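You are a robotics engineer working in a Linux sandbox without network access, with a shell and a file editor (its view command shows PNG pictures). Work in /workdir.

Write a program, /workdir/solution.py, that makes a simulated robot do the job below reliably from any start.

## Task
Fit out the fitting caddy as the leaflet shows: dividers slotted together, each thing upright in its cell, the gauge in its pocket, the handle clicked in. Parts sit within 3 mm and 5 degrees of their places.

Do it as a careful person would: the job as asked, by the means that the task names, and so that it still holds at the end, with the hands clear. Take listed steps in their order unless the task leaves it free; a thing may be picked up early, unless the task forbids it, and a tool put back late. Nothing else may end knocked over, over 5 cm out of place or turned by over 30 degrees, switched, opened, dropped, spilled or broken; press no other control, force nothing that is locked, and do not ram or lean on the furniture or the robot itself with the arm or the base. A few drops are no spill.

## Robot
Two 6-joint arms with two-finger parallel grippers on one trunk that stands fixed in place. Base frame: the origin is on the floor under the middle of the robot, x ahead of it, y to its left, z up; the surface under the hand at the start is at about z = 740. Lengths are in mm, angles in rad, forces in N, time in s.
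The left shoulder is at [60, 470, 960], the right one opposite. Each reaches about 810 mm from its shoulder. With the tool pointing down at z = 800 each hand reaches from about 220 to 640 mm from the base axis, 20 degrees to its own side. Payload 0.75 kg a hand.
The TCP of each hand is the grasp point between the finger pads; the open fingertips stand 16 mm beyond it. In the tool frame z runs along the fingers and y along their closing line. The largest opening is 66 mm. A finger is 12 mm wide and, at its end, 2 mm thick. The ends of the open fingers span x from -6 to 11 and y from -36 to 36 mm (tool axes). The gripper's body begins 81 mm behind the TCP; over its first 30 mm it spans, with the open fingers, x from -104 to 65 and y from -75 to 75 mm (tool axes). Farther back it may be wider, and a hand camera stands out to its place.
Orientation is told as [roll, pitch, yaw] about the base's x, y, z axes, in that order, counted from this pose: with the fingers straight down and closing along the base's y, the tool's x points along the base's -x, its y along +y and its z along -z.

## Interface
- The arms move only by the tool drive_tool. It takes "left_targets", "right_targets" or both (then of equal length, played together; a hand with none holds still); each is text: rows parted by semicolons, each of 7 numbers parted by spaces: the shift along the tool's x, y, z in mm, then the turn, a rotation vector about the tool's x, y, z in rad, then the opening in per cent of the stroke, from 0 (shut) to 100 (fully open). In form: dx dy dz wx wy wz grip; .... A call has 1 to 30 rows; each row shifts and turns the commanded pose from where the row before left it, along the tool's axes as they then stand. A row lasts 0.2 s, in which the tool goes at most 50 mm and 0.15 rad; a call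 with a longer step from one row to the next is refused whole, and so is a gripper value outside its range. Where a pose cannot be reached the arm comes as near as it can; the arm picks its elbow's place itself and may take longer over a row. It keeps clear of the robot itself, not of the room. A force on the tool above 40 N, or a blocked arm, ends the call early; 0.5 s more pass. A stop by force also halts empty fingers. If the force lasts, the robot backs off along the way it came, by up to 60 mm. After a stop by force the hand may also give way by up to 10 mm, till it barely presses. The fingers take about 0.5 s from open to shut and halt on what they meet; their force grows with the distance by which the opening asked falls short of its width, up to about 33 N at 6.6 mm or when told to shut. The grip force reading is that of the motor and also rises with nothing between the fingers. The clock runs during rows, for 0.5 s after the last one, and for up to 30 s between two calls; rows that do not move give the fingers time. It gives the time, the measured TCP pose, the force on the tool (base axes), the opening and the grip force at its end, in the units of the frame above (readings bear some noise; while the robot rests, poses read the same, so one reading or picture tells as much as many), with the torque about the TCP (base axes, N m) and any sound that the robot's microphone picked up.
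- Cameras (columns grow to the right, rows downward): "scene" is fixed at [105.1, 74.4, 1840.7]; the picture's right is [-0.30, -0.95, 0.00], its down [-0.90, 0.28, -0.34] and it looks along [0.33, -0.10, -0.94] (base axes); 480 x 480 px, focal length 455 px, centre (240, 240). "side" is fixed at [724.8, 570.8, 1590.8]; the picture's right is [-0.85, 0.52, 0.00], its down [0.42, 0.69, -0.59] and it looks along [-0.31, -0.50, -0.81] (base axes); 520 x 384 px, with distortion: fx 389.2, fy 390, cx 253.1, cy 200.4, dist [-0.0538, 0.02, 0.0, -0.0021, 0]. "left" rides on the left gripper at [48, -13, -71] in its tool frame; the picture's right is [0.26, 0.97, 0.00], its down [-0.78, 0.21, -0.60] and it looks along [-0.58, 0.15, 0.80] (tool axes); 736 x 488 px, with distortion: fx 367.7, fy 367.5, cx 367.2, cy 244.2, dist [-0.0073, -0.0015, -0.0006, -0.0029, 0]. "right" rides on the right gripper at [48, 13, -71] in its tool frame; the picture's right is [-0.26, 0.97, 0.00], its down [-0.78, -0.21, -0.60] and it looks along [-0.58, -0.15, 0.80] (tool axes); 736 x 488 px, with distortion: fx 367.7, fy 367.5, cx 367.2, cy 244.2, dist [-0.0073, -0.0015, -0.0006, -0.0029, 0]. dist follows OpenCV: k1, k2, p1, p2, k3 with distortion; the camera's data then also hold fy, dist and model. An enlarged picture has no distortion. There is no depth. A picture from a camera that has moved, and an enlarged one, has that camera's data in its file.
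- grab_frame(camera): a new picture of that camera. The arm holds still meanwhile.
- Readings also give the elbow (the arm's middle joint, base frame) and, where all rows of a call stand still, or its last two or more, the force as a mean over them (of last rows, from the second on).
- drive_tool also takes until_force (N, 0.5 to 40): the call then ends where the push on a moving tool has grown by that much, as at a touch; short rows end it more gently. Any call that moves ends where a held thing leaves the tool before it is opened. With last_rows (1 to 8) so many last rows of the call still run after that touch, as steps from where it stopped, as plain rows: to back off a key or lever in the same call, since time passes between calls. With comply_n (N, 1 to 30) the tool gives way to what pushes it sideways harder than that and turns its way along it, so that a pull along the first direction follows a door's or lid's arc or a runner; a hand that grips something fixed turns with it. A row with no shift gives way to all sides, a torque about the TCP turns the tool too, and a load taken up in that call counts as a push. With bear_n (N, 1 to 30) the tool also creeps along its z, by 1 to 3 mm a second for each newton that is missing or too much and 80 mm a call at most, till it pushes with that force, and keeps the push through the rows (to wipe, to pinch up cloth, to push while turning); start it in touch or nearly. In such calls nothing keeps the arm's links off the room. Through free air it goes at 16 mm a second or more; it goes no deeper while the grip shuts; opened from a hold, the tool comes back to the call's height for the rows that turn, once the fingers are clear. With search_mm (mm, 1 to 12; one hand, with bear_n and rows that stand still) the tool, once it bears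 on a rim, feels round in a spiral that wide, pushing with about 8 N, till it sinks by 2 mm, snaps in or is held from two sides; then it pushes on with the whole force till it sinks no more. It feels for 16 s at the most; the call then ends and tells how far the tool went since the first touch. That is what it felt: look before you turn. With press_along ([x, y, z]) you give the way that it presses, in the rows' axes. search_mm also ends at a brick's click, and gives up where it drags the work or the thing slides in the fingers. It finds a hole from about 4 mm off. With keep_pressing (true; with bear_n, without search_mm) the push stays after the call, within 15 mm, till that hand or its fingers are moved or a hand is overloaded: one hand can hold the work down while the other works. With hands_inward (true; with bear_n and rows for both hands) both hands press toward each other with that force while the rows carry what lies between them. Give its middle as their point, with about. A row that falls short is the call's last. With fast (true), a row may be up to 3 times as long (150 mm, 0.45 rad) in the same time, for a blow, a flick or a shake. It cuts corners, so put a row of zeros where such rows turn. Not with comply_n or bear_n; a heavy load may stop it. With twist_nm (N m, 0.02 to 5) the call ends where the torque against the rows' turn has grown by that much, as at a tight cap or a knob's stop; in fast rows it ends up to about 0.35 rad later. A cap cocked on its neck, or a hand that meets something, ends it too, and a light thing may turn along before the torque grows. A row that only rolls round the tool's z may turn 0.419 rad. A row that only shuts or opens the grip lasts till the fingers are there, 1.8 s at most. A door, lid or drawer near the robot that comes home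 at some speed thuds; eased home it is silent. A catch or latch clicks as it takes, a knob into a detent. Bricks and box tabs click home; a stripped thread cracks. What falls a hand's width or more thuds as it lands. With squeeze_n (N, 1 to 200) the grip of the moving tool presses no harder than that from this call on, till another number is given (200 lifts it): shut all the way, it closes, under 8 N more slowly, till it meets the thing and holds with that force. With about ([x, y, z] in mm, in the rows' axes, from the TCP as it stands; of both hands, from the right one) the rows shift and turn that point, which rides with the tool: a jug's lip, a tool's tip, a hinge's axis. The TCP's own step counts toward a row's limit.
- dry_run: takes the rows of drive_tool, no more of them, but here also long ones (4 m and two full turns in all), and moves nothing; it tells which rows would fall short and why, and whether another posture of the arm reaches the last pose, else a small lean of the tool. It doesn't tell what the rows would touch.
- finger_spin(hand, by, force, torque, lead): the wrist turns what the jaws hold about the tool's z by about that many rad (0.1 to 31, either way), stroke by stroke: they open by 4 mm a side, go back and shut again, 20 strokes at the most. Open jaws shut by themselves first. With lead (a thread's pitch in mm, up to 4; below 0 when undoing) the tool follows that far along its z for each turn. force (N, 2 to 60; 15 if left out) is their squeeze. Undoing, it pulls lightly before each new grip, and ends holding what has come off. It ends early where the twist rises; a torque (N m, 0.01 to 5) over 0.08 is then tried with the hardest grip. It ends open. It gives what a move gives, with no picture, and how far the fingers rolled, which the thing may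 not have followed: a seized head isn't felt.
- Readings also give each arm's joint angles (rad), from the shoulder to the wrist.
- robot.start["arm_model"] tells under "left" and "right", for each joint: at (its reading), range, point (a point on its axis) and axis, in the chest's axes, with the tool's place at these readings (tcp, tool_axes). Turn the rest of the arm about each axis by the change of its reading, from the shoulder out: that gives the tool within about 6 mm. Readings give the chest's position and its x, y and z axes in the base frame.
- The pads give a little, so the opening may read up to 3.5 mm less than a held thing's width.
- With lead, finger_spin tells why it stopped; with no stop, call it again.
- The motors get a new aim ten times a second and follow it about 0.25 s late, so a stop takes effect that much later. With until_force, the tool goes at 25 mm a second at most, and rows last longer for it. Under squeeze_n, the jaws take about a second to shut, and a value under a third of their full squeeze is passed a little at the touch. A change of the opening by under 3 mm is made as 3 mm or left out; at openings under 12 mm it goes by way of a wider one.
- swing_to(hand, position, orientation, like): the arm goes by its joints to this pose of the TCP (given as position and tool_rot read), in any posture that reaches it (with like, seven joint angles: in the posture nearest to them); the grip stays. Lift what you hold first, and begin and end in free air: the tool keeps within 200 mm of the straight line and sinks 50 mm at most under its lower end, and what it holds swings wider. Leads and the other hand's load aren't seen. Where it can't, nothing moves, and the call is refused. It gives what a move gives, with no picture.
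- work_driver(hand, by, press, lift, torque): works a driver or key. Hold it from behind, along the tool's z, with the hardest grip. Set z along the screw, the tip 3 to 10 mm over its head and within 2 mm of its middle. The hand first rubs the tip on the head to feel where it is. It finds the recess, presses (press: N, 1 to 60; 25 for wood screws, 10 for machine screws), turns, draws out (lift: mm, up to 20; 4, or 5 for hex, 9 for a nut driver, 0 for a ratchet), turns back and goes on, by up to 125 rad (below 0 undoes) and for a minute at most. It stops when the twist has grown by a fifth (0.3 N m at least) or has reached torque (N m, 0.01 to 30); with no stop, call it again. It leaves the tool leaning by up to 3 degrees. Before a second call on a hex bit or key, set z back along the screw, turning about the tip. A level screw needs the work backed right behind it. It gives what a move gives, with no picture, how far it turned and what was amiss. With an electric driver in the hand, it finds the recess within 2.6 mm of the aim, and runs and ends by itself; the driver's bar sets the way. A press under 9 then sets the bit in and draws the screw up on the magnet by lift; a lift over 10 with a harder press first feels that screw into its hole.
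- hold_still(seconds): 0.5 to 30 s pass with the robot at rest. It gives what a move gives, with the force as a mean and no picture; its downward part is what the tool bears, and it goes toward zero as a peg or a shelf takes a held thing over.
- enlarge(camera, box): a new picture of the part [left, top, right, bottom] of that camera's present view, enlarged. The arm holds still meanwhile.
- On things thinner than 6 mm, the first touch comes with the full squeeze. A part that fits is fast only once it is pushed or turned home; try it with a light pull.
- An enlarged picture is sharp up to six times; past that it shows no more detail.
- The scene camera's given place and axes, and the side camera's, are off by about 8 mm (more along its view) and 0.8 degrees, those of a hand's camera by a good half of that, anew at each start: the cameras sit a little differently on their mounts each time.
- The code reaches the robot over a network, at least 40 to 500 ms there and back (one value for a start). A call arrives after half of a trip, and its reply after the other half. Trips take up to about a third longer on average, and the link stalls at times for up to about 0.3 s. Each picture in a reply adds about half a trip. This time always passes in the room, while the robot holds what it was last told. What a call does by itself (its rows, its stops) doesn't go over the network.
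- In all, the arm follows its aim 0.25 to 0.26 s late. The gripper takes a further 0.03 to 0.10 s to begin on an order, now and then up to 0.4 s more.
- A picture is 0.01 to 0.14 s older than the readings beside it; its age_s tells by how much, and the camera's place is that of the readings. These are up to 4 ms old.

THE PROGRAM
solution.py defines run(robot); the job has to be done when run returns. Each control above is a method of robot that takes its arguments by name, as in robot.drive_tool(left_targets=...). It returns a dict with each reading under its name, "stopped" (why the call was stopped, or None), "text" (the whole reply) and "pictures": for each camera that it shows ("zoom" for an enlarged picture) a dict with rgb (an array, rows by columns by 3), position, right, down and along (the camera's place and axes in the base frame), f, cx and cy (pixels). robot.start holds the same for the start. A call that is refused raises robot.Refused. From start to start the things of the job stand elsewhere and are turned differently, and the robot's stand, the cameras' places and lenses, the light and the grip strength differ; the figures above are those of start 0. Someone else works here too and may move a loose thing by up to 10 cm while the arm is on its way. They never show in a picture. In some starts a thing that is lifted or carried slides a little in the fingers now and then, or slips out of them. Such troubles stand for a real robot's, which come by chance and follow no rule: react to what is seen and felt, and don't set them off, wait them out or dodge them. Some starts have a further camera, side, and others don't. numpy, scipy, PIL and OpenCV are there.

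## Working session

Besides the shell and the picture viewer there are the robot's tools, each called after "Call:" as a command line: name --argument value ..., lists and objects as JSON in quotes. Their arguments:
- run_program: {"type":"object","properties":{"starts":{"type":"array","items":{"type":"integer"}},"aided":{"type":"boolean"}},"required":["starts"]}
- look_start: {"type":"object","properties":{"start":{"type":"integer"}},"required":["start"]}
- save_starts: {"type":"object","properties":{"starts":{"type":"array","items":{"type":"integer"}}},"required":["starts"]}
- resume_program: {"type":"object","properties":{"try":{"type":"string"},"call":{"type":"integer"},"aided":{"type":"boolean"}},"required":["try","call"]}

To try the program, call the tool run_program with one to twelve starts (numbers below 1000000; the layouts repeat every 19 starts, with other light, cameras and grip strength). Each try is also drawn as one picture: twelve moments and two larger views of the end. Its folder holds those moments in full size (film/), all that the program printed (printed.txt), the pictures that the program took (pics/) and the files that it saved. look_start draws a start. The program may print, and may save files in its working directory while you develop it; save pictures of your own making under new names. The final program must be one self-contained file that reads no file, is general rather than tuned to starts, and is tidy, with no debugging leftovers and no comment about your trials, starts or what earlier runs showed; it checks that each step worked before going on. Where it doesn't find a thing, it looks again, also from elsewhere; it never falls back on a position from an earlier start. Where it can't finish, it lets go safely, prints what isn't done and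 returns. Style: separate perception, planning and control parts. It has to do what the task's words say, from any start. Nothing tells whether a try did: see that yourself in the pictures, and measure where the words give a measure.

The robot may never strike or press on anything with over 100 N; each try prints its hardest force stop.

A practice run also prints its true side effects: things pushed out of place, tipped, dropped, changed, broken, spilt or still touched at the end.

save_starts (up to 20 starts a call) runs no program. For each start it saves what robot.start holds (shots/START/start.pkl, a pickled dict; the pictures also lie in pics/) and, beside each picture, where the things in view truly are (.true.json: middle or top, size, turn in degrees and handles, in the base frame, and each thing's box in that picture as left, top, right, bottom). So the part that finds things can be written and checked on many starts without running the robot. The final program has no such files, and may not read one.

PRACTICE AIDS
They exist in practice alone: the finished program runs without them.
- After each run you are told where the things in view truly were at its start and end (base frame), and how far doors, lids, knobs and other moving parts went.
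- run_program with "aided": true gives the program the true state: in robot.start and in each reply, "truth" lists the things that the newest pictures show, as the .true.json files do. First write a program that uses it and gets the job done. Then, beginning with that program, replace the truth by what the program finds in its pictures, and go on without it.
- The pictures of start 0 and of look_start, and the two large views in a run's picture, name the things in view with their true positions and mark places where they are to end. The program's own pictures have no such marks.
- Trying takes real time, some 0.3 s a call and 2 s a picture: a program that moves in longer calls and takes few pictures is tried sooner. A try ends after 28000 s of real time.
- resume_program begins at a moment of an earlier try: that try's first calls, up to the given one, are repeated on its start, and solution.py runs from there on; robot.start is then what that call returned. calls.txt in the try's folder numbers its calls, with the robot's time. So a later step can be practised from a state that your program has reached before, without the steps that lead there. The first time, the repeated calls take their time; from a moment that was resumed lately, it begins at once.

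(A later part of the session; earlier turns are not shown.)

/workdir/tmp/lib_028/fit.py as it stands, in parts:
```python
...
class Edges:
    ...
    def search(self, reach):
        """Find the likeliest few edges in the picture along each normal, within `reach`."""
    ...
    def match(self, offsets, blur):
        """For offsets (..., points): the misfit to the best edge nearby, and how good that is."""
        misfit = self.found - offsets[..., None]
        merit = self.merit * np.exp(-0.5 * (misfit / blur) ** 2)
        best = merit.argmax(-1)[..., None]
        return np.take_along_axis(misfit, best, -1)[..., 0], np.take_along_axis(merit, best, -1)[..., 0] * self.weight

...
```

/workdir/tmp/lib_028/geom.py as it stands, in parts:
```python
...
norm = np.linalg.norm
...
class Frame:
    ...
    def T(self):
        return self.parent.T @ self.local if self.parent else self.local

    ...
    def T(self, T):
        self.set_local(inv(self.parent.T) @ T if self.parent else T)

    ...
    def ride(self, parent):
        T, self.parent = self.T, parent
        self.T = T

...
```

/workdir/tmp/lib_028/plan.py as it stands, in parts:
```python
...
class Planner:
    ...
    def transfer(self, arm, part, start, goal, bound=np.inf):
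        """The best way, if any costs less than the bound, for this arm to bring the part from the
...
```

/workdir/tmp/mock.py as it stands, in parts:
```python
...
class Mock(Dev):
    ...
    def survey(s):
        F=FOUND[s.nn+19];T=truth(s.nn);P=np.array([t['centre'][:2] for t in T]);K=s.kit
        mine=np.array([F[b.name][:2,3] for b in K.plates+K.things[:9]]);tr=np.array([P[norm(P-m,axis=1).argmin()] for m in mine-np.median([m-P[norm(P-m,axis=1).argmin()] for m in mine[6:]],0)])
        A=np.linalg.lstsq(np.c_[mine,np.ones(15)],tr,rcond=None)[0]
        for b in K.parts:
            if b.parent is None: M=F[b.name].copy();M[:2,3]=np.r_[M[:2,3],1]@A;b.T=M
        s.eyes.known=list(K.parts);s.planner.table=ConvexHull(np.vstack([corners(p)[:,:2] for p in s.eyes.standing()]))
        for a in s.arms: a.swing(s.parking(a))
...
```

```bash
cd /workdir; cat lib/dbg.py build.py tmp/mock.py tmp/log.sh tmp/ed.py
```

```text
"""Development only."""
import os,sys;os.environ['OMP_NUM_THREADS']='1'
from job import *
from dev import draw,mont,time
import rec,pickle,traceback
S=np.array([1,1,1,57.3,57.3,57.3])
class Dev(Job):
    LIMIT=4500
    KEEP=('rack_drawn','troubled')
    def __init__(s,robot):
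        if not isinstance(robot,rec.Replay): robot=rec.Recorder(robot)
        super().__init__(robot);s.robot=robot;s.k=0;s.start_path=os.path.abspath('rec.pkl');os.makedirs('dbg',exist_ok=True);s.direct=True;s.grip=np.eye(4)
        nt=s.planner.next_transfer;pic=s.link.picture;s.pics=[];s.snap=True;s.t0=time.time()
        def picture(*a):
            if time.time()-s.t0>s.LIMIT: raise rec.End('watchdog')
            s.pics=s.pics[-9:]+[pic(*a)];return s.pics[-1]
        s.link.picture=picture
        def next_transfer(part):
            s.way,s.direct=way,direct=nt(part);g=way.grip
            if way.arm: print(part.name,way.arm.name,'direct' if direct else 'HANDOVER','cost %.1f lean %.0f x %.0f'%(way.cost,np.degrees(np.arccos(-g[2,2]))*np.sign(g[0,2]+1e-6),apply(g,PADS)[0]),'cpu %.0f t %.0f'%(time.process_time(),s.link.reading['t']),flush=True)
            return way,direct
        s.planner.next_transfer=next_transfer
    def shot(s,tag):
        f=s.eyes.fit;s.k+=1
        cv2.imwrite('dbg/%03d.jpg'%s.k,np.hstack([cv2.resize(draw(f,v),(736,488)) for v in f.views]),[cv2.IMWRITE_JPEG_QUALITY,85])
        return '#%d c%d %s'%(s.k,s.robot.n,tag)
    def approach(s,arm,part,grip): s.grip=grip;super().approach(arm,part,grip)
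    def see(s,arm,part,observer=None,loose=1.0):
        fr=sys._getframe(1);fr=fr.f_back if fr.f_code.co_name in('measure','see') else fr;tag=fr.f_code.co_name[:5]+str(fr.f_lineno)
        st=s.state();s.pics=[]
        try: super().see(arm,part,observer,loose)
        finally:
            s.debug(tag,arm,part);st.update(k=s.k,tag=tag,args=(arm.name,part.name,observer and observer.name,loose),pics=rec.pack({'pictures':dict(enumerate(s.pics))}),grip=s.grip)
            if s.snap: pickle.dump(st,open('looks.pkl','ab'))
    def debug(s,tag,arm,part):
        f=s.eyes.fit;o=s.shot(tag)+' sup '+'/'.join('%.2f'%f.support(part,v)[0] for v in f.views)+' all '+'/'.join('%.2f'%f.support(None,v)[0] for v in f.views)
        if part.place is None: print(' ',o);return
        goal=s.kit.caddy.T@part.place if s.direct else s.way.goal;P=shift(*apply(s.grip,PADS))
        e=twist_between(np.eye(4),inv(part.T@s.grip)@arm.hand.T) if tag[:5]=='appro' else misplacement(part,goal)
        if arm.held: o+=' gap %.1f sl %s'%(arm.gap,(twist_between(inv(s.grip)@P,part.local@P)*S).round(1))
        print(' ',o,(e*S).round(1),flush=True)
    def slide_rack(s,d): print('SLIDE RACK',d);super().slide_rack(d)
    def review(s):
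        old={b:b.T for b in s.eyes.known};print('REVIEW c%d'%s.robot.n);super().review()
        for b in s.kit.parts:
            if b not in s.eyes.known: print('   missing',b.name)
            elif b.parent is None and (b not in old or norm(b.p-old[b][:3,3])>4): print('   found',b.name,b.p.round(),'tilt %.0f'%(tilt_of(b.T)/DEG),'moved',round(norm(b.p-old[b][:3,3])) if b in old else '?')
    def inspect(s):
        super().inspect();f=s.eyes.fit;print('INSPECT',s.shot(''),'caddy %.2f'%f.support(s.kit.caddy)[0])
        for p in s.kit.steps:
            if p in f.targets: print('   %-16s %.2f %4.0f'%(p.name,*f.support(p)),(misplacement(p,s.kit.caddy.T@p.place)*S).round(1),'' if s.in_place(p) else 'NOT IN PLACE')
    def insist(s,*a):
        n=s.robot.n;r=super().insist(*a)
        if s.robot.n>n: s.save()
        return r
    def advance(s,part):
        s.tries=getattr(s,'tries',collections.Counter());s.tries[part]+=1
        if s.tries[part]>1: s.save()
        if s.tries[part]>5: raise rec.End('too many tries')
        try: super().advance(part)
        except Hopeless as e: raise rec.End(str(e))
    def seek(s,part):
        s.save();print('SEEK',part.name);super().seek(part)
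    def state(s):
        return dict(parts={b.name:(b.T,b.parent.name if b.parent else None) for b in s.kit.parts},known=[b.name for b in s.eyes.known],overhead=s.eyes.overhead.T,table=s.planner.table,
            arms=[(a.camera.local,a.error.samples,a.friction.bias,a.aim,a.aim_known,a.opening,a.squeeze,a.held.name if a.held else None) for a in s.arms],
            reading={k:v for k,v in s.link.reading.items() if k!='pictures'},start=s.start_path,n=s.robot.n,clicked=s.link.clicked,extra={k:getattr(s,k) for k in s.KEEP})
    def save(s):
        pickle.dump(s.state(),open('state_%d.pkl'%s.robot.n,'wb'));print('  saved at call',s.robot.n)
def resumed(robot,path,cls=None):
    st=pickle.load(open('/workdir/runs/'+path,'rb')) if isinstance(path,str) else path
    J=(cls or Dev)(rec.Replay(st['start']));J.start_path=st['start'];J.link.reading=st['reading']
    if robot: J.robot=J.link.robot=robot if isinstance(robot,rec.Replay) else rec.Recorder(robot)
    J.robot.n=st['n'];J.link.clicked=st.get('clicked',False)
    by={b.name:b for b in J.kit.parts+[a.hand for a in J.arms]}
    for a,(cam,samples,bias,a.aim,a.aim_known,a.opening,a.squeeze,held) in zip(J.arms,st['arms']):
        a.friction.bias=bias*(abs(bias).max()<.1);a.camera.local=cam;a.error.samples=samples[:-1];a.error.add(*samples[-1][:3]);a.held=by.get(held);a.refresh()
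    for b in J.kit.parts: b.parent=None;b.T=st['parts'][b.name][0]
    for b in J.kit.parts: b.ride(by.get(st['parts'][b.name][1]))
    J.eyes.known=[by[n] for n in st['known']];J.eyes.overhead.T=st['overhead'];J.planner.table=st['table']
    for k,v in st['extra'].items(): setattr(J,k,v)
    return J

def main(robot,path=None,todo=None,cls=None):
    J=resumed(robot,path,cls) if path else (cls or Dev)(robot)
    for a in J.arms:
        def press(q,f,a=a,p=a.press):
            try: p(q,f)
            finally: print('   press',f[2],'force',a.force,'moved',(twist_between(a.kinematics.forward(q),a.read)*S).round(1),'gap',a.gap,J.link.reading.get('heard'))
        a.press=press
    try:
        try: todo(J) if todo else J.assemble() if path else J.work()
        except Hopeless as e: print('Stopping',e)
        J.once(J.withdraw)
    except rec.End as e: print('END',e)
    except Exception: print(traceback.format_exc())
    print({k:(n,round(t)) for k,(n,t) in rec.TIMES.items()})
    print('UNDONE',[p.name for p in J.kit.steps if not J.in_place(p)],'calls',J.robot.n,'t %.0f real %.0f cpu %.0f'%(J.link.reading['t'],time.time()-J.t0,time.process_time()))
    print('\n'*1200)
"""Concatenate the library into a self-contained solution.py; with --dev [body of run] the logging is added."""
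import re,sys
dev='--dev' in sys.argv
out=['"""Fits out the fitting caddy: dividers, things, gauge and handle, guided by the cameras."""\n']
for name in 'geom solids parts fit find kin arm eyes plan job'.split():
    s=open(f'/workdir/lib/{name}.py').read()
    s=re.sub(r'^from \w+ import \*\n','',s)
    if not dev: s=s.replace('        self.fit = fit\n','').replace('self.fit = fit.refine()','fit.refine()')
    out.append(s.rstrip('\n')+'\n\n')
if dev:
    out.append(open('/workdir/lib/rec.py').read())
    d=open('/workdir/lib/dev.py').read();out.append(d[d.index('np.set_printoptions'):d.index('def shape_step')])
    s=open('/workdir/lib/dbg.py').read().replace('from job import *\n','').replace('from dev import draw,mont,time\n','').replace('import rec,','import ')
    out.append(re.sub(r'\brec\.(?=[A-Z]|pack)','',s))
    out.append('def run(robot):\n    main(robot)\n')
open('/workdir/solution.py','w').write(''.join(out).rstrip('\n')+'\n')
"""planning check with an ideal robot and no pictures"""
import sys,os,pickle,io,contextlib;sys.path[:0]=['/workdir/lib','/workdir/tmp']
from dbg import *
from tr import truth
FOUND={}
for f in __import__('glob').glob('/workdir/tmp/found*.pkl'): FOUND.update(pickle.load(open(f,'rb')))
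class Robot(rec.Replay):
    def __init__(s,n): s.start=pickle.load(open(f'/workdir/shots/{n}/start.pkl','rb'));s.n=0
class Mock(Dev):
    def __init__(s,n):
        super().__init__(Robot(n));s.nn=n;s.log=[];J=s
        def put(a,q):
            T=a.kinematics.forward(q);r=J.link.reading;r[a.name+'_position']=T[:3,3];r[a.name+'_tool_rot']=Rotation.from_matrix(T[:3,:3]@DOWN).as_euler('xyz');r[a.name+'_finger_gap']=J.part.width if a.opening<1 else a.opening;a.aim=T;a.aim_known=True;a.refresh()
        for a in s.arms:
            a.swing=lambda q,a=a:put(a,q);a.follow=lambda p,f,a=a:(put(a,p[-1]),J.log.append((a.name,len(p),min(a.kinematics.ease(q) for q in p))));a.drive=lambda c,f=0,a=a:put(a,a.q);a.press=lambda q,f:setattr(J.link,'clicked',True)
    def survey(s):
        F=FOUND[s.nn+19];T=truth(s.nn);P=np.array([t['centre'][:2] for t in T]);K=s.kit
        mine=np.array([F[b.name][:2,3] for b in K.plates+K.things[:9]]);tr=np.array([P[norm(P-m,axis=1).argmin()] for m in mine-np.median([m-P[norm(P-m,axis=1).argmin()] for m in mine[6:]],0)])
        A=np.linalg.lstsq(np.c_[mine,np.ones(15)],tr,rcond=None)[0]
        for b in K.parts:
            if b.parent is None: M=F[b.name].copy();M[:2,3]=np.r_[M[:2,3],1]@A;b.T=M
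        s.eyes.known=list(K.parts);s.planner.table=ConvexHull(np.vstack([corners(p)[:,:2] for p in s.eyes.standing()]))
        for a in s.arms: a.swing(s.parking(a))
    def see(s,arm,part,observer=None,loose=1):
        if loose==2 and arm.held and observer is None: s.out.append('NOVIEW')
    def click_in(s):
        a,g=s.planner.astride(s.kit.handle);s.out.append('P%s%.0f'%(a.name[0],np.degrees(np.arccos(-g[2,2]))));super().click_in()
    def save(s): pass
    def grasp(s,arm,part,grip): s.arm,s.part=arm,part;super().grasp(arm,part,grip)
    def take(s,arm,part,grip):
        way=s.way;s.out.append('%s%s%.0f/%.0f'%(way.arm.name[0],'' if s.direct else '>',np.degrees(np.arccos(-way.grip[2,2]))*np.sign(way.grip[0,2]+1e-6),way.cost));super().take(arm,part,grip)
    def slide_rack(s,d): s.out.append('RACK%d'%d);super().slide_rack(d)
    def advance(s,p):
      try: super().advance(p)
      except Trouble:
        s.out.append('[%s]'%sys.exception());p.ride(s.kit.caddy);p.local=p.place
        for a in s.arms: a.held=None;a.opening=66;a.swing(s.parking(a))
if __name__=='__main__':
  for n in eval(sys.argv[1]):
    J=Mock(n);J.out=[];J.survey();t=time.time();J.eyes.glance=lambda:True;J.eyes.inspect=lambda w:(J.out.append('I%d'%len(w)),[])[1];J.inspect=lambda:Job.inspect(J)
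    with contextlib.redirect_stdout(io.StringIO()): J.assemble()
    print(n,' '.join(J.out),'rows',sum(l[1] for l in J.log),'ease %.2f'%min(l[2] for l in J.log),'%.0fs'%(time.time()-t),flush=True)
#!/bin/bash
# short digest of runs
for d in "$@"; do echo "== $d"; grep -v '^$' /workdir/runs/$d/printed.txt | grep -v '^  #' | grep -v '^   [a-z]* [a-z]*.* \[.*\] $' | grep -v 'saved at' | sed 's/ cpu [0-9]* t / t/; s/; the commanded.*//' | cut -c1-170; done
def sub(path,*pairs):
    s=open('/workdir/lib/'+path).read()
    for a,b in zip(pairs[::2],pairs[1::2]):
        assert s.count(a)==1,(path,a,s.count(a))
        s=s.replace(a,b)
    open('/workdir/lib/'+path,'w').write(s)
def span(path,a,b,new):
    s=open('/workdir/lib/'+path).read();assert s.count(a)==1,(a,s.count(a));i=s.index(a);j=s.index(b,i+1) if b else len(s)
    open('/workdir/lib/'+path,'w').write(s[:i]+new+s[j:])
```

```bash
cd /workdir; cat > tmp/slides.py <<'E'
import sys,re,glob,numpy as np
for d in sorted(glob.glob('runs/02[789]_start*')):
    out=[];cur=None;first=False
    for l in open(d+'/printed.txt'):
        m=re.match(r'^([a-z0-9 ]+) (left|right) (direct|HANDOVER)',l)
        if m: cur=m.group(1);best=0;out.append([cur,0,None]);continue
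        m=re.search(r' sl \[([^\]]*)\]',l)
        if m and cur:
            v=np.array(m.group(1).split(),float);n=np.linalg.norm(v[:3])
            if n>out[-1][1]: out[-1][1:]=[n,v]
        if 'Trying again' in l and out: out[-1].append('LEFT' if 'left the' in l else l[14:50])
    print(d,len(out))
    for o in out:
        if o[1]>3.5 or len(o)>3: print('   ',o[0],round(o[1],1),o[2],*o[3:])
E
python tmp/slides.py
```

```text
runs/027_start39 44
    long divider 2 4.7 [-0.5  2.7  3.8 -1.  -0.3  0.8]
    short divider 1 4.3 [ 1.4  3.   2.8 -0.2  0.6  0.2]
    short divider 2 3.6 [ 0.6  2.9  2.1 -0.4  0.8  0.5]
    short divider 3 4.7 [ 1.6  2.9  3.4 -0.3  0.3  0.7]
    black reel 4.4 [ 0.1  4.3 -0.9  4.2  0.  -2.7]
    blue reel 5.1 [-1.2  4.8 -1.2 -0.7 -0.1 -0.5]
    grey reel 4.5 [-1.1  4.4 -0.2  0.5  0.3 -0.3]
    white reel 4.6 [-0.6  4.5 -0.9  0.7 -0.   0.3]
    red reel 0 None LEFT
    red reel 4.6 [ 0.9  4.4 -0.9  4.   0.5 -1.9]
    purple reel 4.7 [-0.9  4.5 -1.   1.9 -0.  -0.3]
    needle case 0 None the fingers did not shut on the need
    needle case 0 None the fingers did not shut on the need
    needle case 5.7 [-1.9  4.7 -2.7  2.1 -0.4 -0.2]
    button pot 5.0 [-0.4  4.9 -1.  -0.3  0.   0.5]
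    pincushion 0 None the fingers did not shut on the pinc
    pincushion 0 None the fingers did not shut on the pinc
    pincushion 0 None the fingers did not shut on the pinc
    pincushion 0 None the fingers did not shut on the pinc
    pincushion 0 None the fingers did not shut on the pinc
    pincushion 0 None the fingers did not shut on the pinc
    pincushion 0 None the fingers did not shut on the pinc
    yellow pot 0 None LEFT
    yellow pot 4.1 [-0.9  4.   0.  -3.6  2.6  0.4]
    chalk box 4.7 [-0.3  4.7 -0.2 -0.3  0.3 -0. ]
    pin pot 5.0 [-0.5  4.7 -1.5 -0.8 -1.   0.8]
    pincushion 0 None the fingers did not shut on the pinc
    pincushion 0 None the fingers did not shut on the pinc
    pincushion 0 None the fingers did not shut on the pinc
    pincushion 0 None the fingers did not shut on the pinc
    pincushion 0 None the fingers did not shut on the pinc
    pincushion 0 None the fingers did not shut on the pinc
    pincushion 0 None the fingers did not shut on the pinc the gauge is not where it should be. the gauge is not where it should be. the gauge is not where it should be.
    gauge 0 None the gauge is not where it should be.
    gauge 0 None the gauge is not where it should be.
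    gauge 0 None the gauge is not where it should be.
    gauge 0 None the gauge is not where it should be.
    gauge 0 None the gauge is not where it should be.
    gauge 0 None the gauge is not where it should be.
    gauge 0 None the gauge is not where it should be.
    handle 0 None the fingers landed on something at t
    handle 4.0 [-1.   2.9  2.6  0.5 -1.6 -0.2]
    pincushion 0 None the fingers did not shut on the pinc
runs/027_start41 24
runs/028_start43 22
    black reel 0 None the black reel is not where it shoul
runs/028_start44 29
    needle case 3.7 [-1.2 -0.3 -3.5 -0.2  0.3 -0. ]
    button pot 6.0 [-3.3  0.1 -5.  -0.2 -0.1  0. ]
    yellow pot 3.6 [-1.5  0.  -3.3  0.1  0.3 -0. ]
    handle 0 None LEFT
    handle 0 None the handle is not where it should be
    handle 0 None the handle is not where it should be
    handle 0 None the handle is not where it should be
    handle 0 None the handle is not where it should be
runs/028_start46 23
    handle 0 None the fingers landed on something at t
    handle 0 None the fingers landed on something at t
    handle 0 None the fingers landed on something at t
    handle 0 None the fingers landed on something at t
runs/028_start58 20
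    white reel 0 None the white reel is not where it shoul
    pincushion 0.9 [ 0.  -0.1 -0.9 -0.2 -0.1  0.1] the pincushion caught on something.

runs/029_start40 22
    long divider 2 5.0 [-1.1  0.   4.9 -0.4  5.9 -0.3]
    black reel 0 None the black reel is not where it shoul
    black reel 5.5 [-4.5 -0.1 -3.2 -0.5 -0.5  0.1]
    button pot 5.7 [ 2.5 -0.   5.1 -0.3 -0.3  0. ]
    handle 0 None LEFT
    handle 9.9 [ 5.9 -0.2 -7.9 -6.  -1.7  2.3]
runs/029_start42 28
    needle case 0 None the needle case is not where it shou
    pincushion 4.8 [-3.8  0.1 -3.  -0.4  0.5  0. ]
runs/029_start45 25
    long divider 2 3.9 [ 0.4  0.   3.9 -0.   3.3 -0. ]
    black reel 4.2 [-1.8 -0.  -3.8 -0.9 -0.5 -0. ]
    red reel 4.1 [-1.4  0.1 -3.8  0.  -0.4 -0. ]
    needle case 0 None the needle case is not where it shou
    pincushion 0 None LEFT
    gauge 5.6 [ 0.8  0.4  5.5 -0.2 -0.4 -0.5]
runs/029_start47 25
    black reel 4.1 [-2.5  0.  -3.3 -0.  -0.7  0. ]
    black reel 4.3 [-0.6  0.1 -4.3 -0.   0.2  0. ]
    pincushion 4.1 [-1.9 -0.2 -3.6 -0.4  0.2  0. ]
    yellow pot 5.6 [ 2.6  0.2  5.  -0.3  0.3  0. ]
runs/029_start52 22
    long divider 2 4.4 [-1.5 -0.4 -4.1 -0.4 -0.1  0.1]
runs/029_start56 24
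    blue reel 4.7 [-1.6  0.  -4.4 -0.1 -0.5  0. ]
runs/029_start63 26
    purple reel 8.5 [ 1.1 -0.   8.4 -0.1  0.3  0. ]
    button pot 0 None LEFT
    button pot 5.1 [-3.5  0.1 -3.7  0.5  0.5 -0.1]
runs/029_start65 20
    pincushion 0 None LEFT
    handle 0 None LEFT the handle is out of reach.
 the handle is out of reach.
 the handle is out of reach.
 the handle is out of reach.
```

```bash
cd /workdir; for r in 028_start44 029_start40 029_start65 029_start45 029_start63; do echo == $r; grep -v '^$' runs/$r/printed.txt | grep -B7 -A3 'has left the\|left the tool' | cut -c1-200; done
```

```text
== 028_start44
  #164 c858 slot_212 sup 0.67/0.74 all 0.39/0.54 [ 0.7 -0.3 -0.2 -1.   0.1 -0. ]
  saved at call 858
handle right direct cost 4.8 lean 46 x 0 cpu 173 t 1519
  #165 c864 appro71 sup 0.77 all 0.55 [-11.  -32.3 -27.7   0.1  -0.4   0.2]
  #166 c868 appro78 sup 0.66 all 0.55 [-1.6  5.  -1.6  1.8  0.  -0.8]
  #167 c872 appro78 sup 0.69 all 0.55 [-3.5  1.6 -3.2  2.3 -0.4 -2.2]
  #168 c876 appro78 sup 0.69 all 0.54 [-3.5 -0.2 -4.4  2.6 -0.2 -2.9]
   STOP 879 stopped in row 6 (right hand): the held thing left the tool; the commanded pose is now the measured one
Trying again: the right arm was stopped: stopped in row 6 (right hand): the held thing left the tool; the commanded pose is now the measured one.
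REVIEW c880
   found handle [251. -20. 740.] tilt 0 moved ?
  saved at call 891
== 029_start40
  #132 c701 slot_1881 sup 0.64/0.55 all 0.47/0.54 gap 1.8 sl [-0.2  0.3  0.8 -0.5  2.1 -0.6] [-1.2 -0.1  5.6  0.4 -1.5  0. ]
  #133 c704 slot_1885 sup 0.58/0.48 all 0.44/0.52 gap 1.8 sl [-0.4  0.1  0.5 -0.5  2.1 -0.5] [-0.5 -0.4 -0.3 -0.1  0.   0.1]
  #134 c708 slot_1888 sup 0.61/0.49 all 0.57/0.54 [-0.4 -0.3 -0.6 -0.2  0.1  0.1]
  saved at call 708
handle left direct cost 2.9 lean 36 x 0 cpu 159 t 1241
  #135 c711 appro1747 sup 0.82 all 0.69 [-13.3   0.3 -43.3   0.3  -0.5  -0.2]
  #136 c715 appro1754 sup 0.78 all 0.74 [ 1.   0.2  1.8  0.1 -0.1  0.1]
   STOP 717 stopped in row 9 (left hand): the held thing left the tool; the commanded pose is now the measured one
Trying again: the left arm was stopped: stopped in row 9 (left hand): the held thing left the tool; the commanded pose is now the measured one.
REVIEW c719
   missing handle
  saved at call 731
== 029_start65
  #89 c457 set_d1830 sup 0.39/0.58 all 0.49/0.60 gap 36.6 sl [ 1.2  0.   0.8 -1.2  0.   0.2] [ 1.5 -0.5  0.2 -0.1 -0.5 -0. ]
  #90 c465 set_d1830 sup 0.38/0.59 all 0.49/0.60 gap 36.6 sl [ 1.2  0.   0.8 -1.2 -0.1  0.2] [ 0.9  1.   0.1  0.2 -0.2  0. ]
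  #91 c469 set_d1838 sup 0.58/0.59 all 0.52/0.60 [ 0.8  0.5  0.   0.   0.  -0. ]
  saved at call 469
pincushion right direct cost 2.9 lean 21 x 0 cpu 93 t 816
  #92 c474 appro1747 sup 0.69 all 0.69 [-16.4  -1.5 -42.6  -0.   -0.    0. ]
  #93 c480 appro1754 sup 0.60 all 0.60 [-0.   0.1  0.1 -0.1 -0.1  0. ]
   STOP 485 stopped in row 14 (right hand): the held thing left the tool; the commanded pose is now the measured one
Trying again: the right arm was stopped: stopped in row 14 (right hand): the held thing left the tool; the commanded pose is now the measured one.
REVIEW c486
   found pincushion [ 435. -178.  740.] tilt 0 moved ?
  saved at call 497
--
  #125 c667 slot_1881 sup 0.52/0.59 all 0.47/0.61 gap 1.9 sl [ 0.1 -0.2 -0.3 -0.2 -0.4  0.7] [-1.2 -0.8  5.   0.4 -1.2 -0.5]
  #126 c670 slot_1885 sup 0.55/0.57 all 0.48/0.61 gap 1.9 sl [ 0.1 -0.1 -0.5 -0.3 -0.3  0.9] [ 0.7  0.2  0.4  0.1 -0.1 -0.6]
  #127 c674 slot_1888 sup 0.42/0.49 all 0.50/0.61 [ 0.6  0.1 -0.3 -0.6 -0.1 -0.2]
  saved at call 674
handle right direct cost 3.8 lean 40 x 0 cpu 144 t 1221
  #128 c679 appro1747 sup 0.84 all 0.63 [-23.7  -1.5 -38.8   0.2  -0.5  -0.2]
  #129 c683 appro1754 sup 0.66 all 0.54 [-0.7  0.5 -0.6  0.  -0.  -0. ]
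   STOP 685 stopped in row 11 (right hand): the held thing left the tool; the commanded pose is now the measured one
Trying again: the right arm was stopped: stopped in row 11 (right hand): the held thing left the tool; the commanded pose is now the measured one.
REVIEW c687
   found handle [662. -19. 740.] tilt 0 moved ?
  saved at call 698
== 029_start45
  #101 c533 set_d1830 sup 0.38/0.45 all 0.50/0.55 gap 36.7 sl [-0.8 -0.  -1.5 -0.7 -0.4  0.1] [ 1.6 -0.5  1.8  0.  -0.3  0. ]
  #102 c538 set_d1830 sup 0.38/0.45 all 0.50/0.55 gap 36.7 sl [-0.8 -0.1 -1.5 -0.4 -0.4  0.1] [ 0.1 -0.4  0.  -0.3 -0.2 -0. ]
  #103 c542 set_d1838 sup 0.57/0.45 all 0.52/0.56 [-0.2 -0.5  0.   0.   0.  -0. ]
  saved at call 542
pincushion right HANDOVER cost 4.7 lean 0 x 0 cpu 120 t 943
  #104 c547 appro1747 sup 0.61 all 0.63 [  0.3  -1.9 -45.7   0.4  -0.1   0.1]
  #105 c551 appro1754 sup 0.63 all 0.65 [-0.2  0.5  0.1  0.1  0.1 -0.2]
   STOP 553 stopped in row 6 (right hand): the held thing left the tool; the commanded pose is now the measured one
Trying again: the right arm was stopped: stopped in row 6 (right hand): the held thing left the tool; the commanded pose is now the measured one.
REVIEW c555
   found pincushion [ 402. -319.  740.] tilt 0 moved ?
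  saved at call 567
== 029_start63
  #95 c477 set_d1825 sup 0.52/0.49 all 0.58/0.59 gap 36.7 sl [ 1.5 -0.   0.9  0.8  0.8  0. ] [ 1.3  0.3  6.2 -0.3 -0.4 -0. ]
  #96 c480 set_d1830 sup 0.55/0.47 all 0.59/0.59 gap 36.7 sl [ 1.4 -0.1  1.   1.   1.3  0. ] [ 0.9  1.1  0.  -0.2  0.1  0. ]
  #97 c484 set_d1838 sup 0.64/0.56 all 0.56/0.61 [0.2 1.3 0.  0.  0.  0. ]
  saved at call 484
button pot left direct cost 1.5 lean 21 x 0 cpu 100 t 968
  #98 c490 appro1747 sup 0.68 all 0.63 [-17.6   1.2 -42.8  -0.2  -0.4  -0.2]
  #99 c495 appro1754 sup 0.44 all 0.56 [-0.7  0.  -0.1  0.2 -0.  -0. ]
   STOP 497 stopped in row 7 (left hand): the held thing left the tool; the commanded pose is now the measured one
Trying again: the left arm was stopped: stopped in row 7 (left hand): the held thing left the tool; the commanded pose is now the measured one.
REVIEW c499
   found button pot [331. -90. 740.] tilt 0 moved ?
  saved at call 510
```

```bash
cd /workdir; cp -r lib tmp/lib_029; cp solution.py tmp/solution_029.py; cat tmp/sv.py; cat lib/rec.py; cat lib/dev.py | head -60; cat tmp/tr.py
```

```text
import sys;sys.path[:0]=['/workdir/lib']
from dbg import *
import find
os.makedirs('/tmp/w',exist_ok=True);os.chdir('/tmp/w')
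J=Dev(rec.Replay(f'/workdir/runs/{sys.argv[1]}/rec.pkl'))
c0=find.credit
def credit(fit,bodies,*a):
    r=c0(fit,bodies,*a)
    if 'reel' in bodies[0].name or 'chalk' in bodies[0].name: print('  ',bodies[0].name,bodies[0].p.round(),'credit %.2f'%r,'support',np.round(fit.support(bodies[0]),2),'colour',np.round(colour_match(fit.views[0],bodies,fit.bodies),2),'tint',fit.views[0].tint())
    return r
find.credit=credit
J.survey()
V=[unpack for unpack in J.pics]
ims=[rec.unpack(r)['pictures'] for n,k,r in list(rec.records(f'/workdir/runs/{sys.argv[1]}/rec.pkl'))[5:14]]
mont([list(p.values())[0]['rgb'][...,::-1].copy() for p in ims],'/workdir/tmp/a.png',5,0.7)
"""Development only: records every reply of the robot so that a run can be replayed offline."""
import time,collections;TIMES=collections.defaultdict(lambda:[0,0])
import pickle,cv2,numpy as np,copy,sys
def pack(r):
    r=dict(r)
    r['pictures']={k:{**p,'rgb':cv2.imencode('.png',np.ascontiguousarray(p['rgb']))[1]} for k,p in r.get('pictures',{}).items()}
    return r
def unpack(r):
    r=dict(r);r['pictures']={k:{**p,'rgb':cv2.imdecode(p['rgb'],1)} for k,p in r['pictures'].items()};return r
class Recorder:
    def __init__(s,robot):
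        s.r=robot;s.start=robot.start;s.Refused=robot.Refused;s.f=open('rec.pkl','wb');pickle.dump(('start',{},pack(robot.start)),s.f);s.n=0
    def __getattr__(s,name):
        def call(**kw):
            t0=time.time()
            try: r=getattr(s.r,name)(**kw);TIMES[name][0]+=1;TIMES[name][1]+=round(time.time()-t0,2)
            except s.Refused as e:
                pickle.dump((name,kw,str(e)),s.f);s.f.flush();s.n+=1;raise
            pickle.dump((name,kw,pack(r)),s.f);s.f.flush();s.n+=1
            if r.get('stopped'): print('   STOP',s.n,r['stopped'][:110])
            return r
        return call
def records(path):
    f=open(path,'rb')
    while True:
        try: yield pickle.load(f)
        except EOFError: return
class End(BaseException): pass
class Replay:
    class Refused(Exception): pass
    def __init__(s,path,until=10**9):
        s.it=records(path);s.start=unpack(next(s.it)[2]);s.n=0;s.until=until
    def __getattr__(s,name):
        def call(**kw):
            if s.n>=s.until: raise End('until')
            try: n,k,r=next(s.it)
            except StopIteration: raise End('end of record')
            s.n+=1
            if n!=name or k.get('camera')!=kw.get('camera'): raise End('diverged at %d: %s vs %s'%(s.n,name,n))
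            if isinstance(r,str): raise s.Refused(r)
            return unpack(r)
        return call
import sys,pickle,time,glob,json
sys.path.insert(0,'/workdir/tmp')
from find import *
from mont import mont
np.set_printoptions(precision=2,suppress=True,linewidth=200)
def rpy(r): return turn(Z*r[2])@turn(Y*r[1])@turn(X*r[0])@DOWN
def read_pose(r,h): return pose(rpy(r[h+'_tool_rot']),r[h+'_position'])
def draw(fit,view,scale=1,gamma=0.75):
    im=(255*(view.rgb[...,::-1]/255.)**gamma).astype(np.uint8)
    im[view.hidden>0]//=2
    im=cv2.resize(im,None,fx=scale,fy=scale,interpolation=cv2.INTER_CUBIC)
    for e in fit.edges:
        if e.view is not view: continue
        m=e.match(e.offsets(),1.3)[1]/e.weight
        for u,k in zip(view.project(apply(e.body.T,e.local)),m):
            cv2.circle(im,tuple((((u+.5)*scale-.5)*16).astype(int)),int(16*(1+.2*scale)),(0,255,0) if k>.45 else (0,255,255) if k>.15 else (0,0,255),-1,cv2.LINE_AA,4)
    return im
def shape_step(fits,build,par,keys,sig=2.0,blur=1.5):
    """One Gauss-Newton step on shape parameters. build(par, body) -> solids or None."""
    n=len(keys);H=np.eye(n)/sig**2;g=np.zeros(n)
    for f in fits:
        f.refine((blur,))
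        k=len(f.state);A=np.zeros((k+n,k+n));b=np.zeros(k+n);A[:k,:k]=np.eye(k);b[:k]=-f.state
        for e in f.edges:
            J=np.zeros((e.count,k+n));J[:,:k]=f.slopes(e)
            s0=build(par,e.body)
            if s0 is not None:
                eye=apply(inv(e.body.T),e.view.p)
                def pts(sol):
                    E=np.concatenate([s.segments(eye) for s in sol])
                    return e.view.project(apply(e.body.T,E[e.line,0]+(E[e.line,1]-E[e.line,0])*e.part[:,None])),len(E)
                p0,l0=pts(s0)
                for i,key in enumerate(keys):
                    p1,l1=pts(cached(build,{**par,key:par[key]+1e-3},e.body))
                    if l1==l0: J[:,k+i]=np.clip(((p1-p0)*e.normal).sum(1)/1e-3,-40,40)
            r,w=e.match(e.offsets(),blur);w=w*f.STIFFNESS/blur**2
            A+=(J.T*w)@J;b+=(J.T*w)@r
        S=A[k:,:k]@np.linalg.inv(A[:k,:k]);H+=A[k:,k:]-S@A[:k,k:];g+=b[k:]-S@b[:k]
    d=np.linalg.solve(H,g);sd=np.sqrt(np.diag(np.linalg.inv(H)))
    for key,v in zip(keys,d): par[key]+=v
    for f in fits:
        for b in f.bodies:
            s=build(par,b)
            if s is not None: b.set_solids(s)
    return ' '.join('%s=%.2f(%.2f)'%(k,par[k],s) for k,s in zip(keys,sd))
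_c={}
def cached(build,par,body):
    key=(build,tuple(par.items()),body.name)
    if key not in _c: _c[key]=build(par,body)
    return _c[key]
import json,glob,pickle
def truth(n):
    T={}
    for f in glob.glob(f'shots/{n}/pics/*.true.json'):
        for t in json.load(open(f))['things']:
            T[(t['name'],tuple(t.get('centre',t.get('top',[]))))]=t
    return list(T.values())
if __name__=='__main__':
  names={}
  for n in range(19):
    s=pickle.load(open(f'shots/{n}/start.pkl','rb'))
    print(n,list(s['pictures']),s['left_position'],s['right_position'],[ (c,p['rgb'].shape[:2],p['f']) for c,p in s['pictures'].items()], s['pictures']['scene']['position'])
    for t in truth(n):
        names.setdefault(t['name'],[]).append(t['size'])
        if t['name'] in('fitting caddy','hem gauge') or 'divider' in t['name'] or 'handle' in t['name'] or 'leaf' in t['name']:
            print('   ',t['name'],t['centre'],t['yaw'],t['size'],t['foot_top_z'],{k:v for k,v in t.items() if k not in('name','centre','yaw','size','foot_top_z','box','tilt')})
  for k,v in names.items(): print(k,len(v),set(map(tuple,v)))
```

```bash
cd /workdir; cat > tmp/reach2.py <<'E'
import sys;sys.path[:0]=['/workdir/lib','/workdir/tmp']
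from mock import *
for n in range(19):
    J=Mock(n);J.survey();K=J.kit;o=[]
    for p in K.steps:
        if p not in K.things:
            g=K.caddy.T@p.place
            o.append('/'.join('%.0f'%J.planner.transfer(a,p,g,None).cost for a in J.arms))
        p.ride(K.caddy);p.local=p.place
    print(n,K.caddy.p.round(),K.stand.p.round(),' '.join(o),flush=True)
E
OMP_NUM_THREADS=1 python tmp/reach2.py
```

```text
0 [383. -11. 740.] [531.  22. 740.] 1/1 1/1 0/2 1/0 3/0 3/5 0/0
1 [406.  46. 740.] [610.  51. 740.] 1/1 1/2 0/inf 0/3 1/1 3/8 0/1
2 [417.  58. 740.] [628.  61. 740.] 0/2 1/4 0/7 0/3 1/1 3/8 0/1
3 [452.  79. 740.] [607.  64. 740.] 1/3 1/inf 0/inf 0/6 2/2 3/10 0/2
4 [358. 116. 740.] [568.  65. 740.] 0/6 0/2 0/2 0/4 0/inf 4/inf 0/1
5 [490.  10. 740.] [659.  20. 740.] 1/2 4/3 1/inf 2/4 5/1 3/8 1/1
6 [431.  83. 740.] [612.  -3. 740.] 1/4 1/2 1/3 0/inf 0/inf 10/inf 0/2
7 [419. 133. 740.] [574. 138. 740.] 1/4 1/6 0/inf 0/inf 0/inf 4/inf 0/3
8 [449. -17. 740.] [592. -17. 740.] 1/1 2/1 1/3 2/1 7/0 3/5 1/0
9 [423. 118. 740.] [569. 112. 740.] 1/3 1/6 0/inf 0/inf 0/6 4/inf 0/3
10 [433.  57. 740.] [604.  63. 740.] 1/2 1/3 0/inf 0/5 1/2 3/9 0/1
11 [421. 112. 740.] [560. 106. 740.] 1/3 1/6 0/inf 0/inf 0/4 4/13 0/2
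12 [420.  77. 740.] [604. 122. 740.] 1/2 1/4 0/inf 0/5 1/2 3/9 0/1
13 [448.  18. 740.] [620.   5. 740.] 1/1 1/2 0/inf 1/3 3/1 3/8 0/1
14 [470.  64. 740.] [610.  94. 740.] 1/3 1/7 0/inf 1/7 2/3 3/11 0/2
15 [458. 102. 740.] [622. 129. 740.] 1/4 1/6 0/inf 0/inf 0/7 4/inf 0/3
16 [417.  95. 740.] [ 482. -667.  740.] 1/4 1/2 0/3 0/inf 0/inf 8/inf 0/2
17 [382.  69. 740.] [565.  87. 740.] 1/1 1/1 0/inf 0/inf 0/1 4/10 0/1
18 [387. 141. 740.] [538. 102. 740.] 1/3 1/5 0/inf 0/inf 0/inf 4/inf 0/2
```

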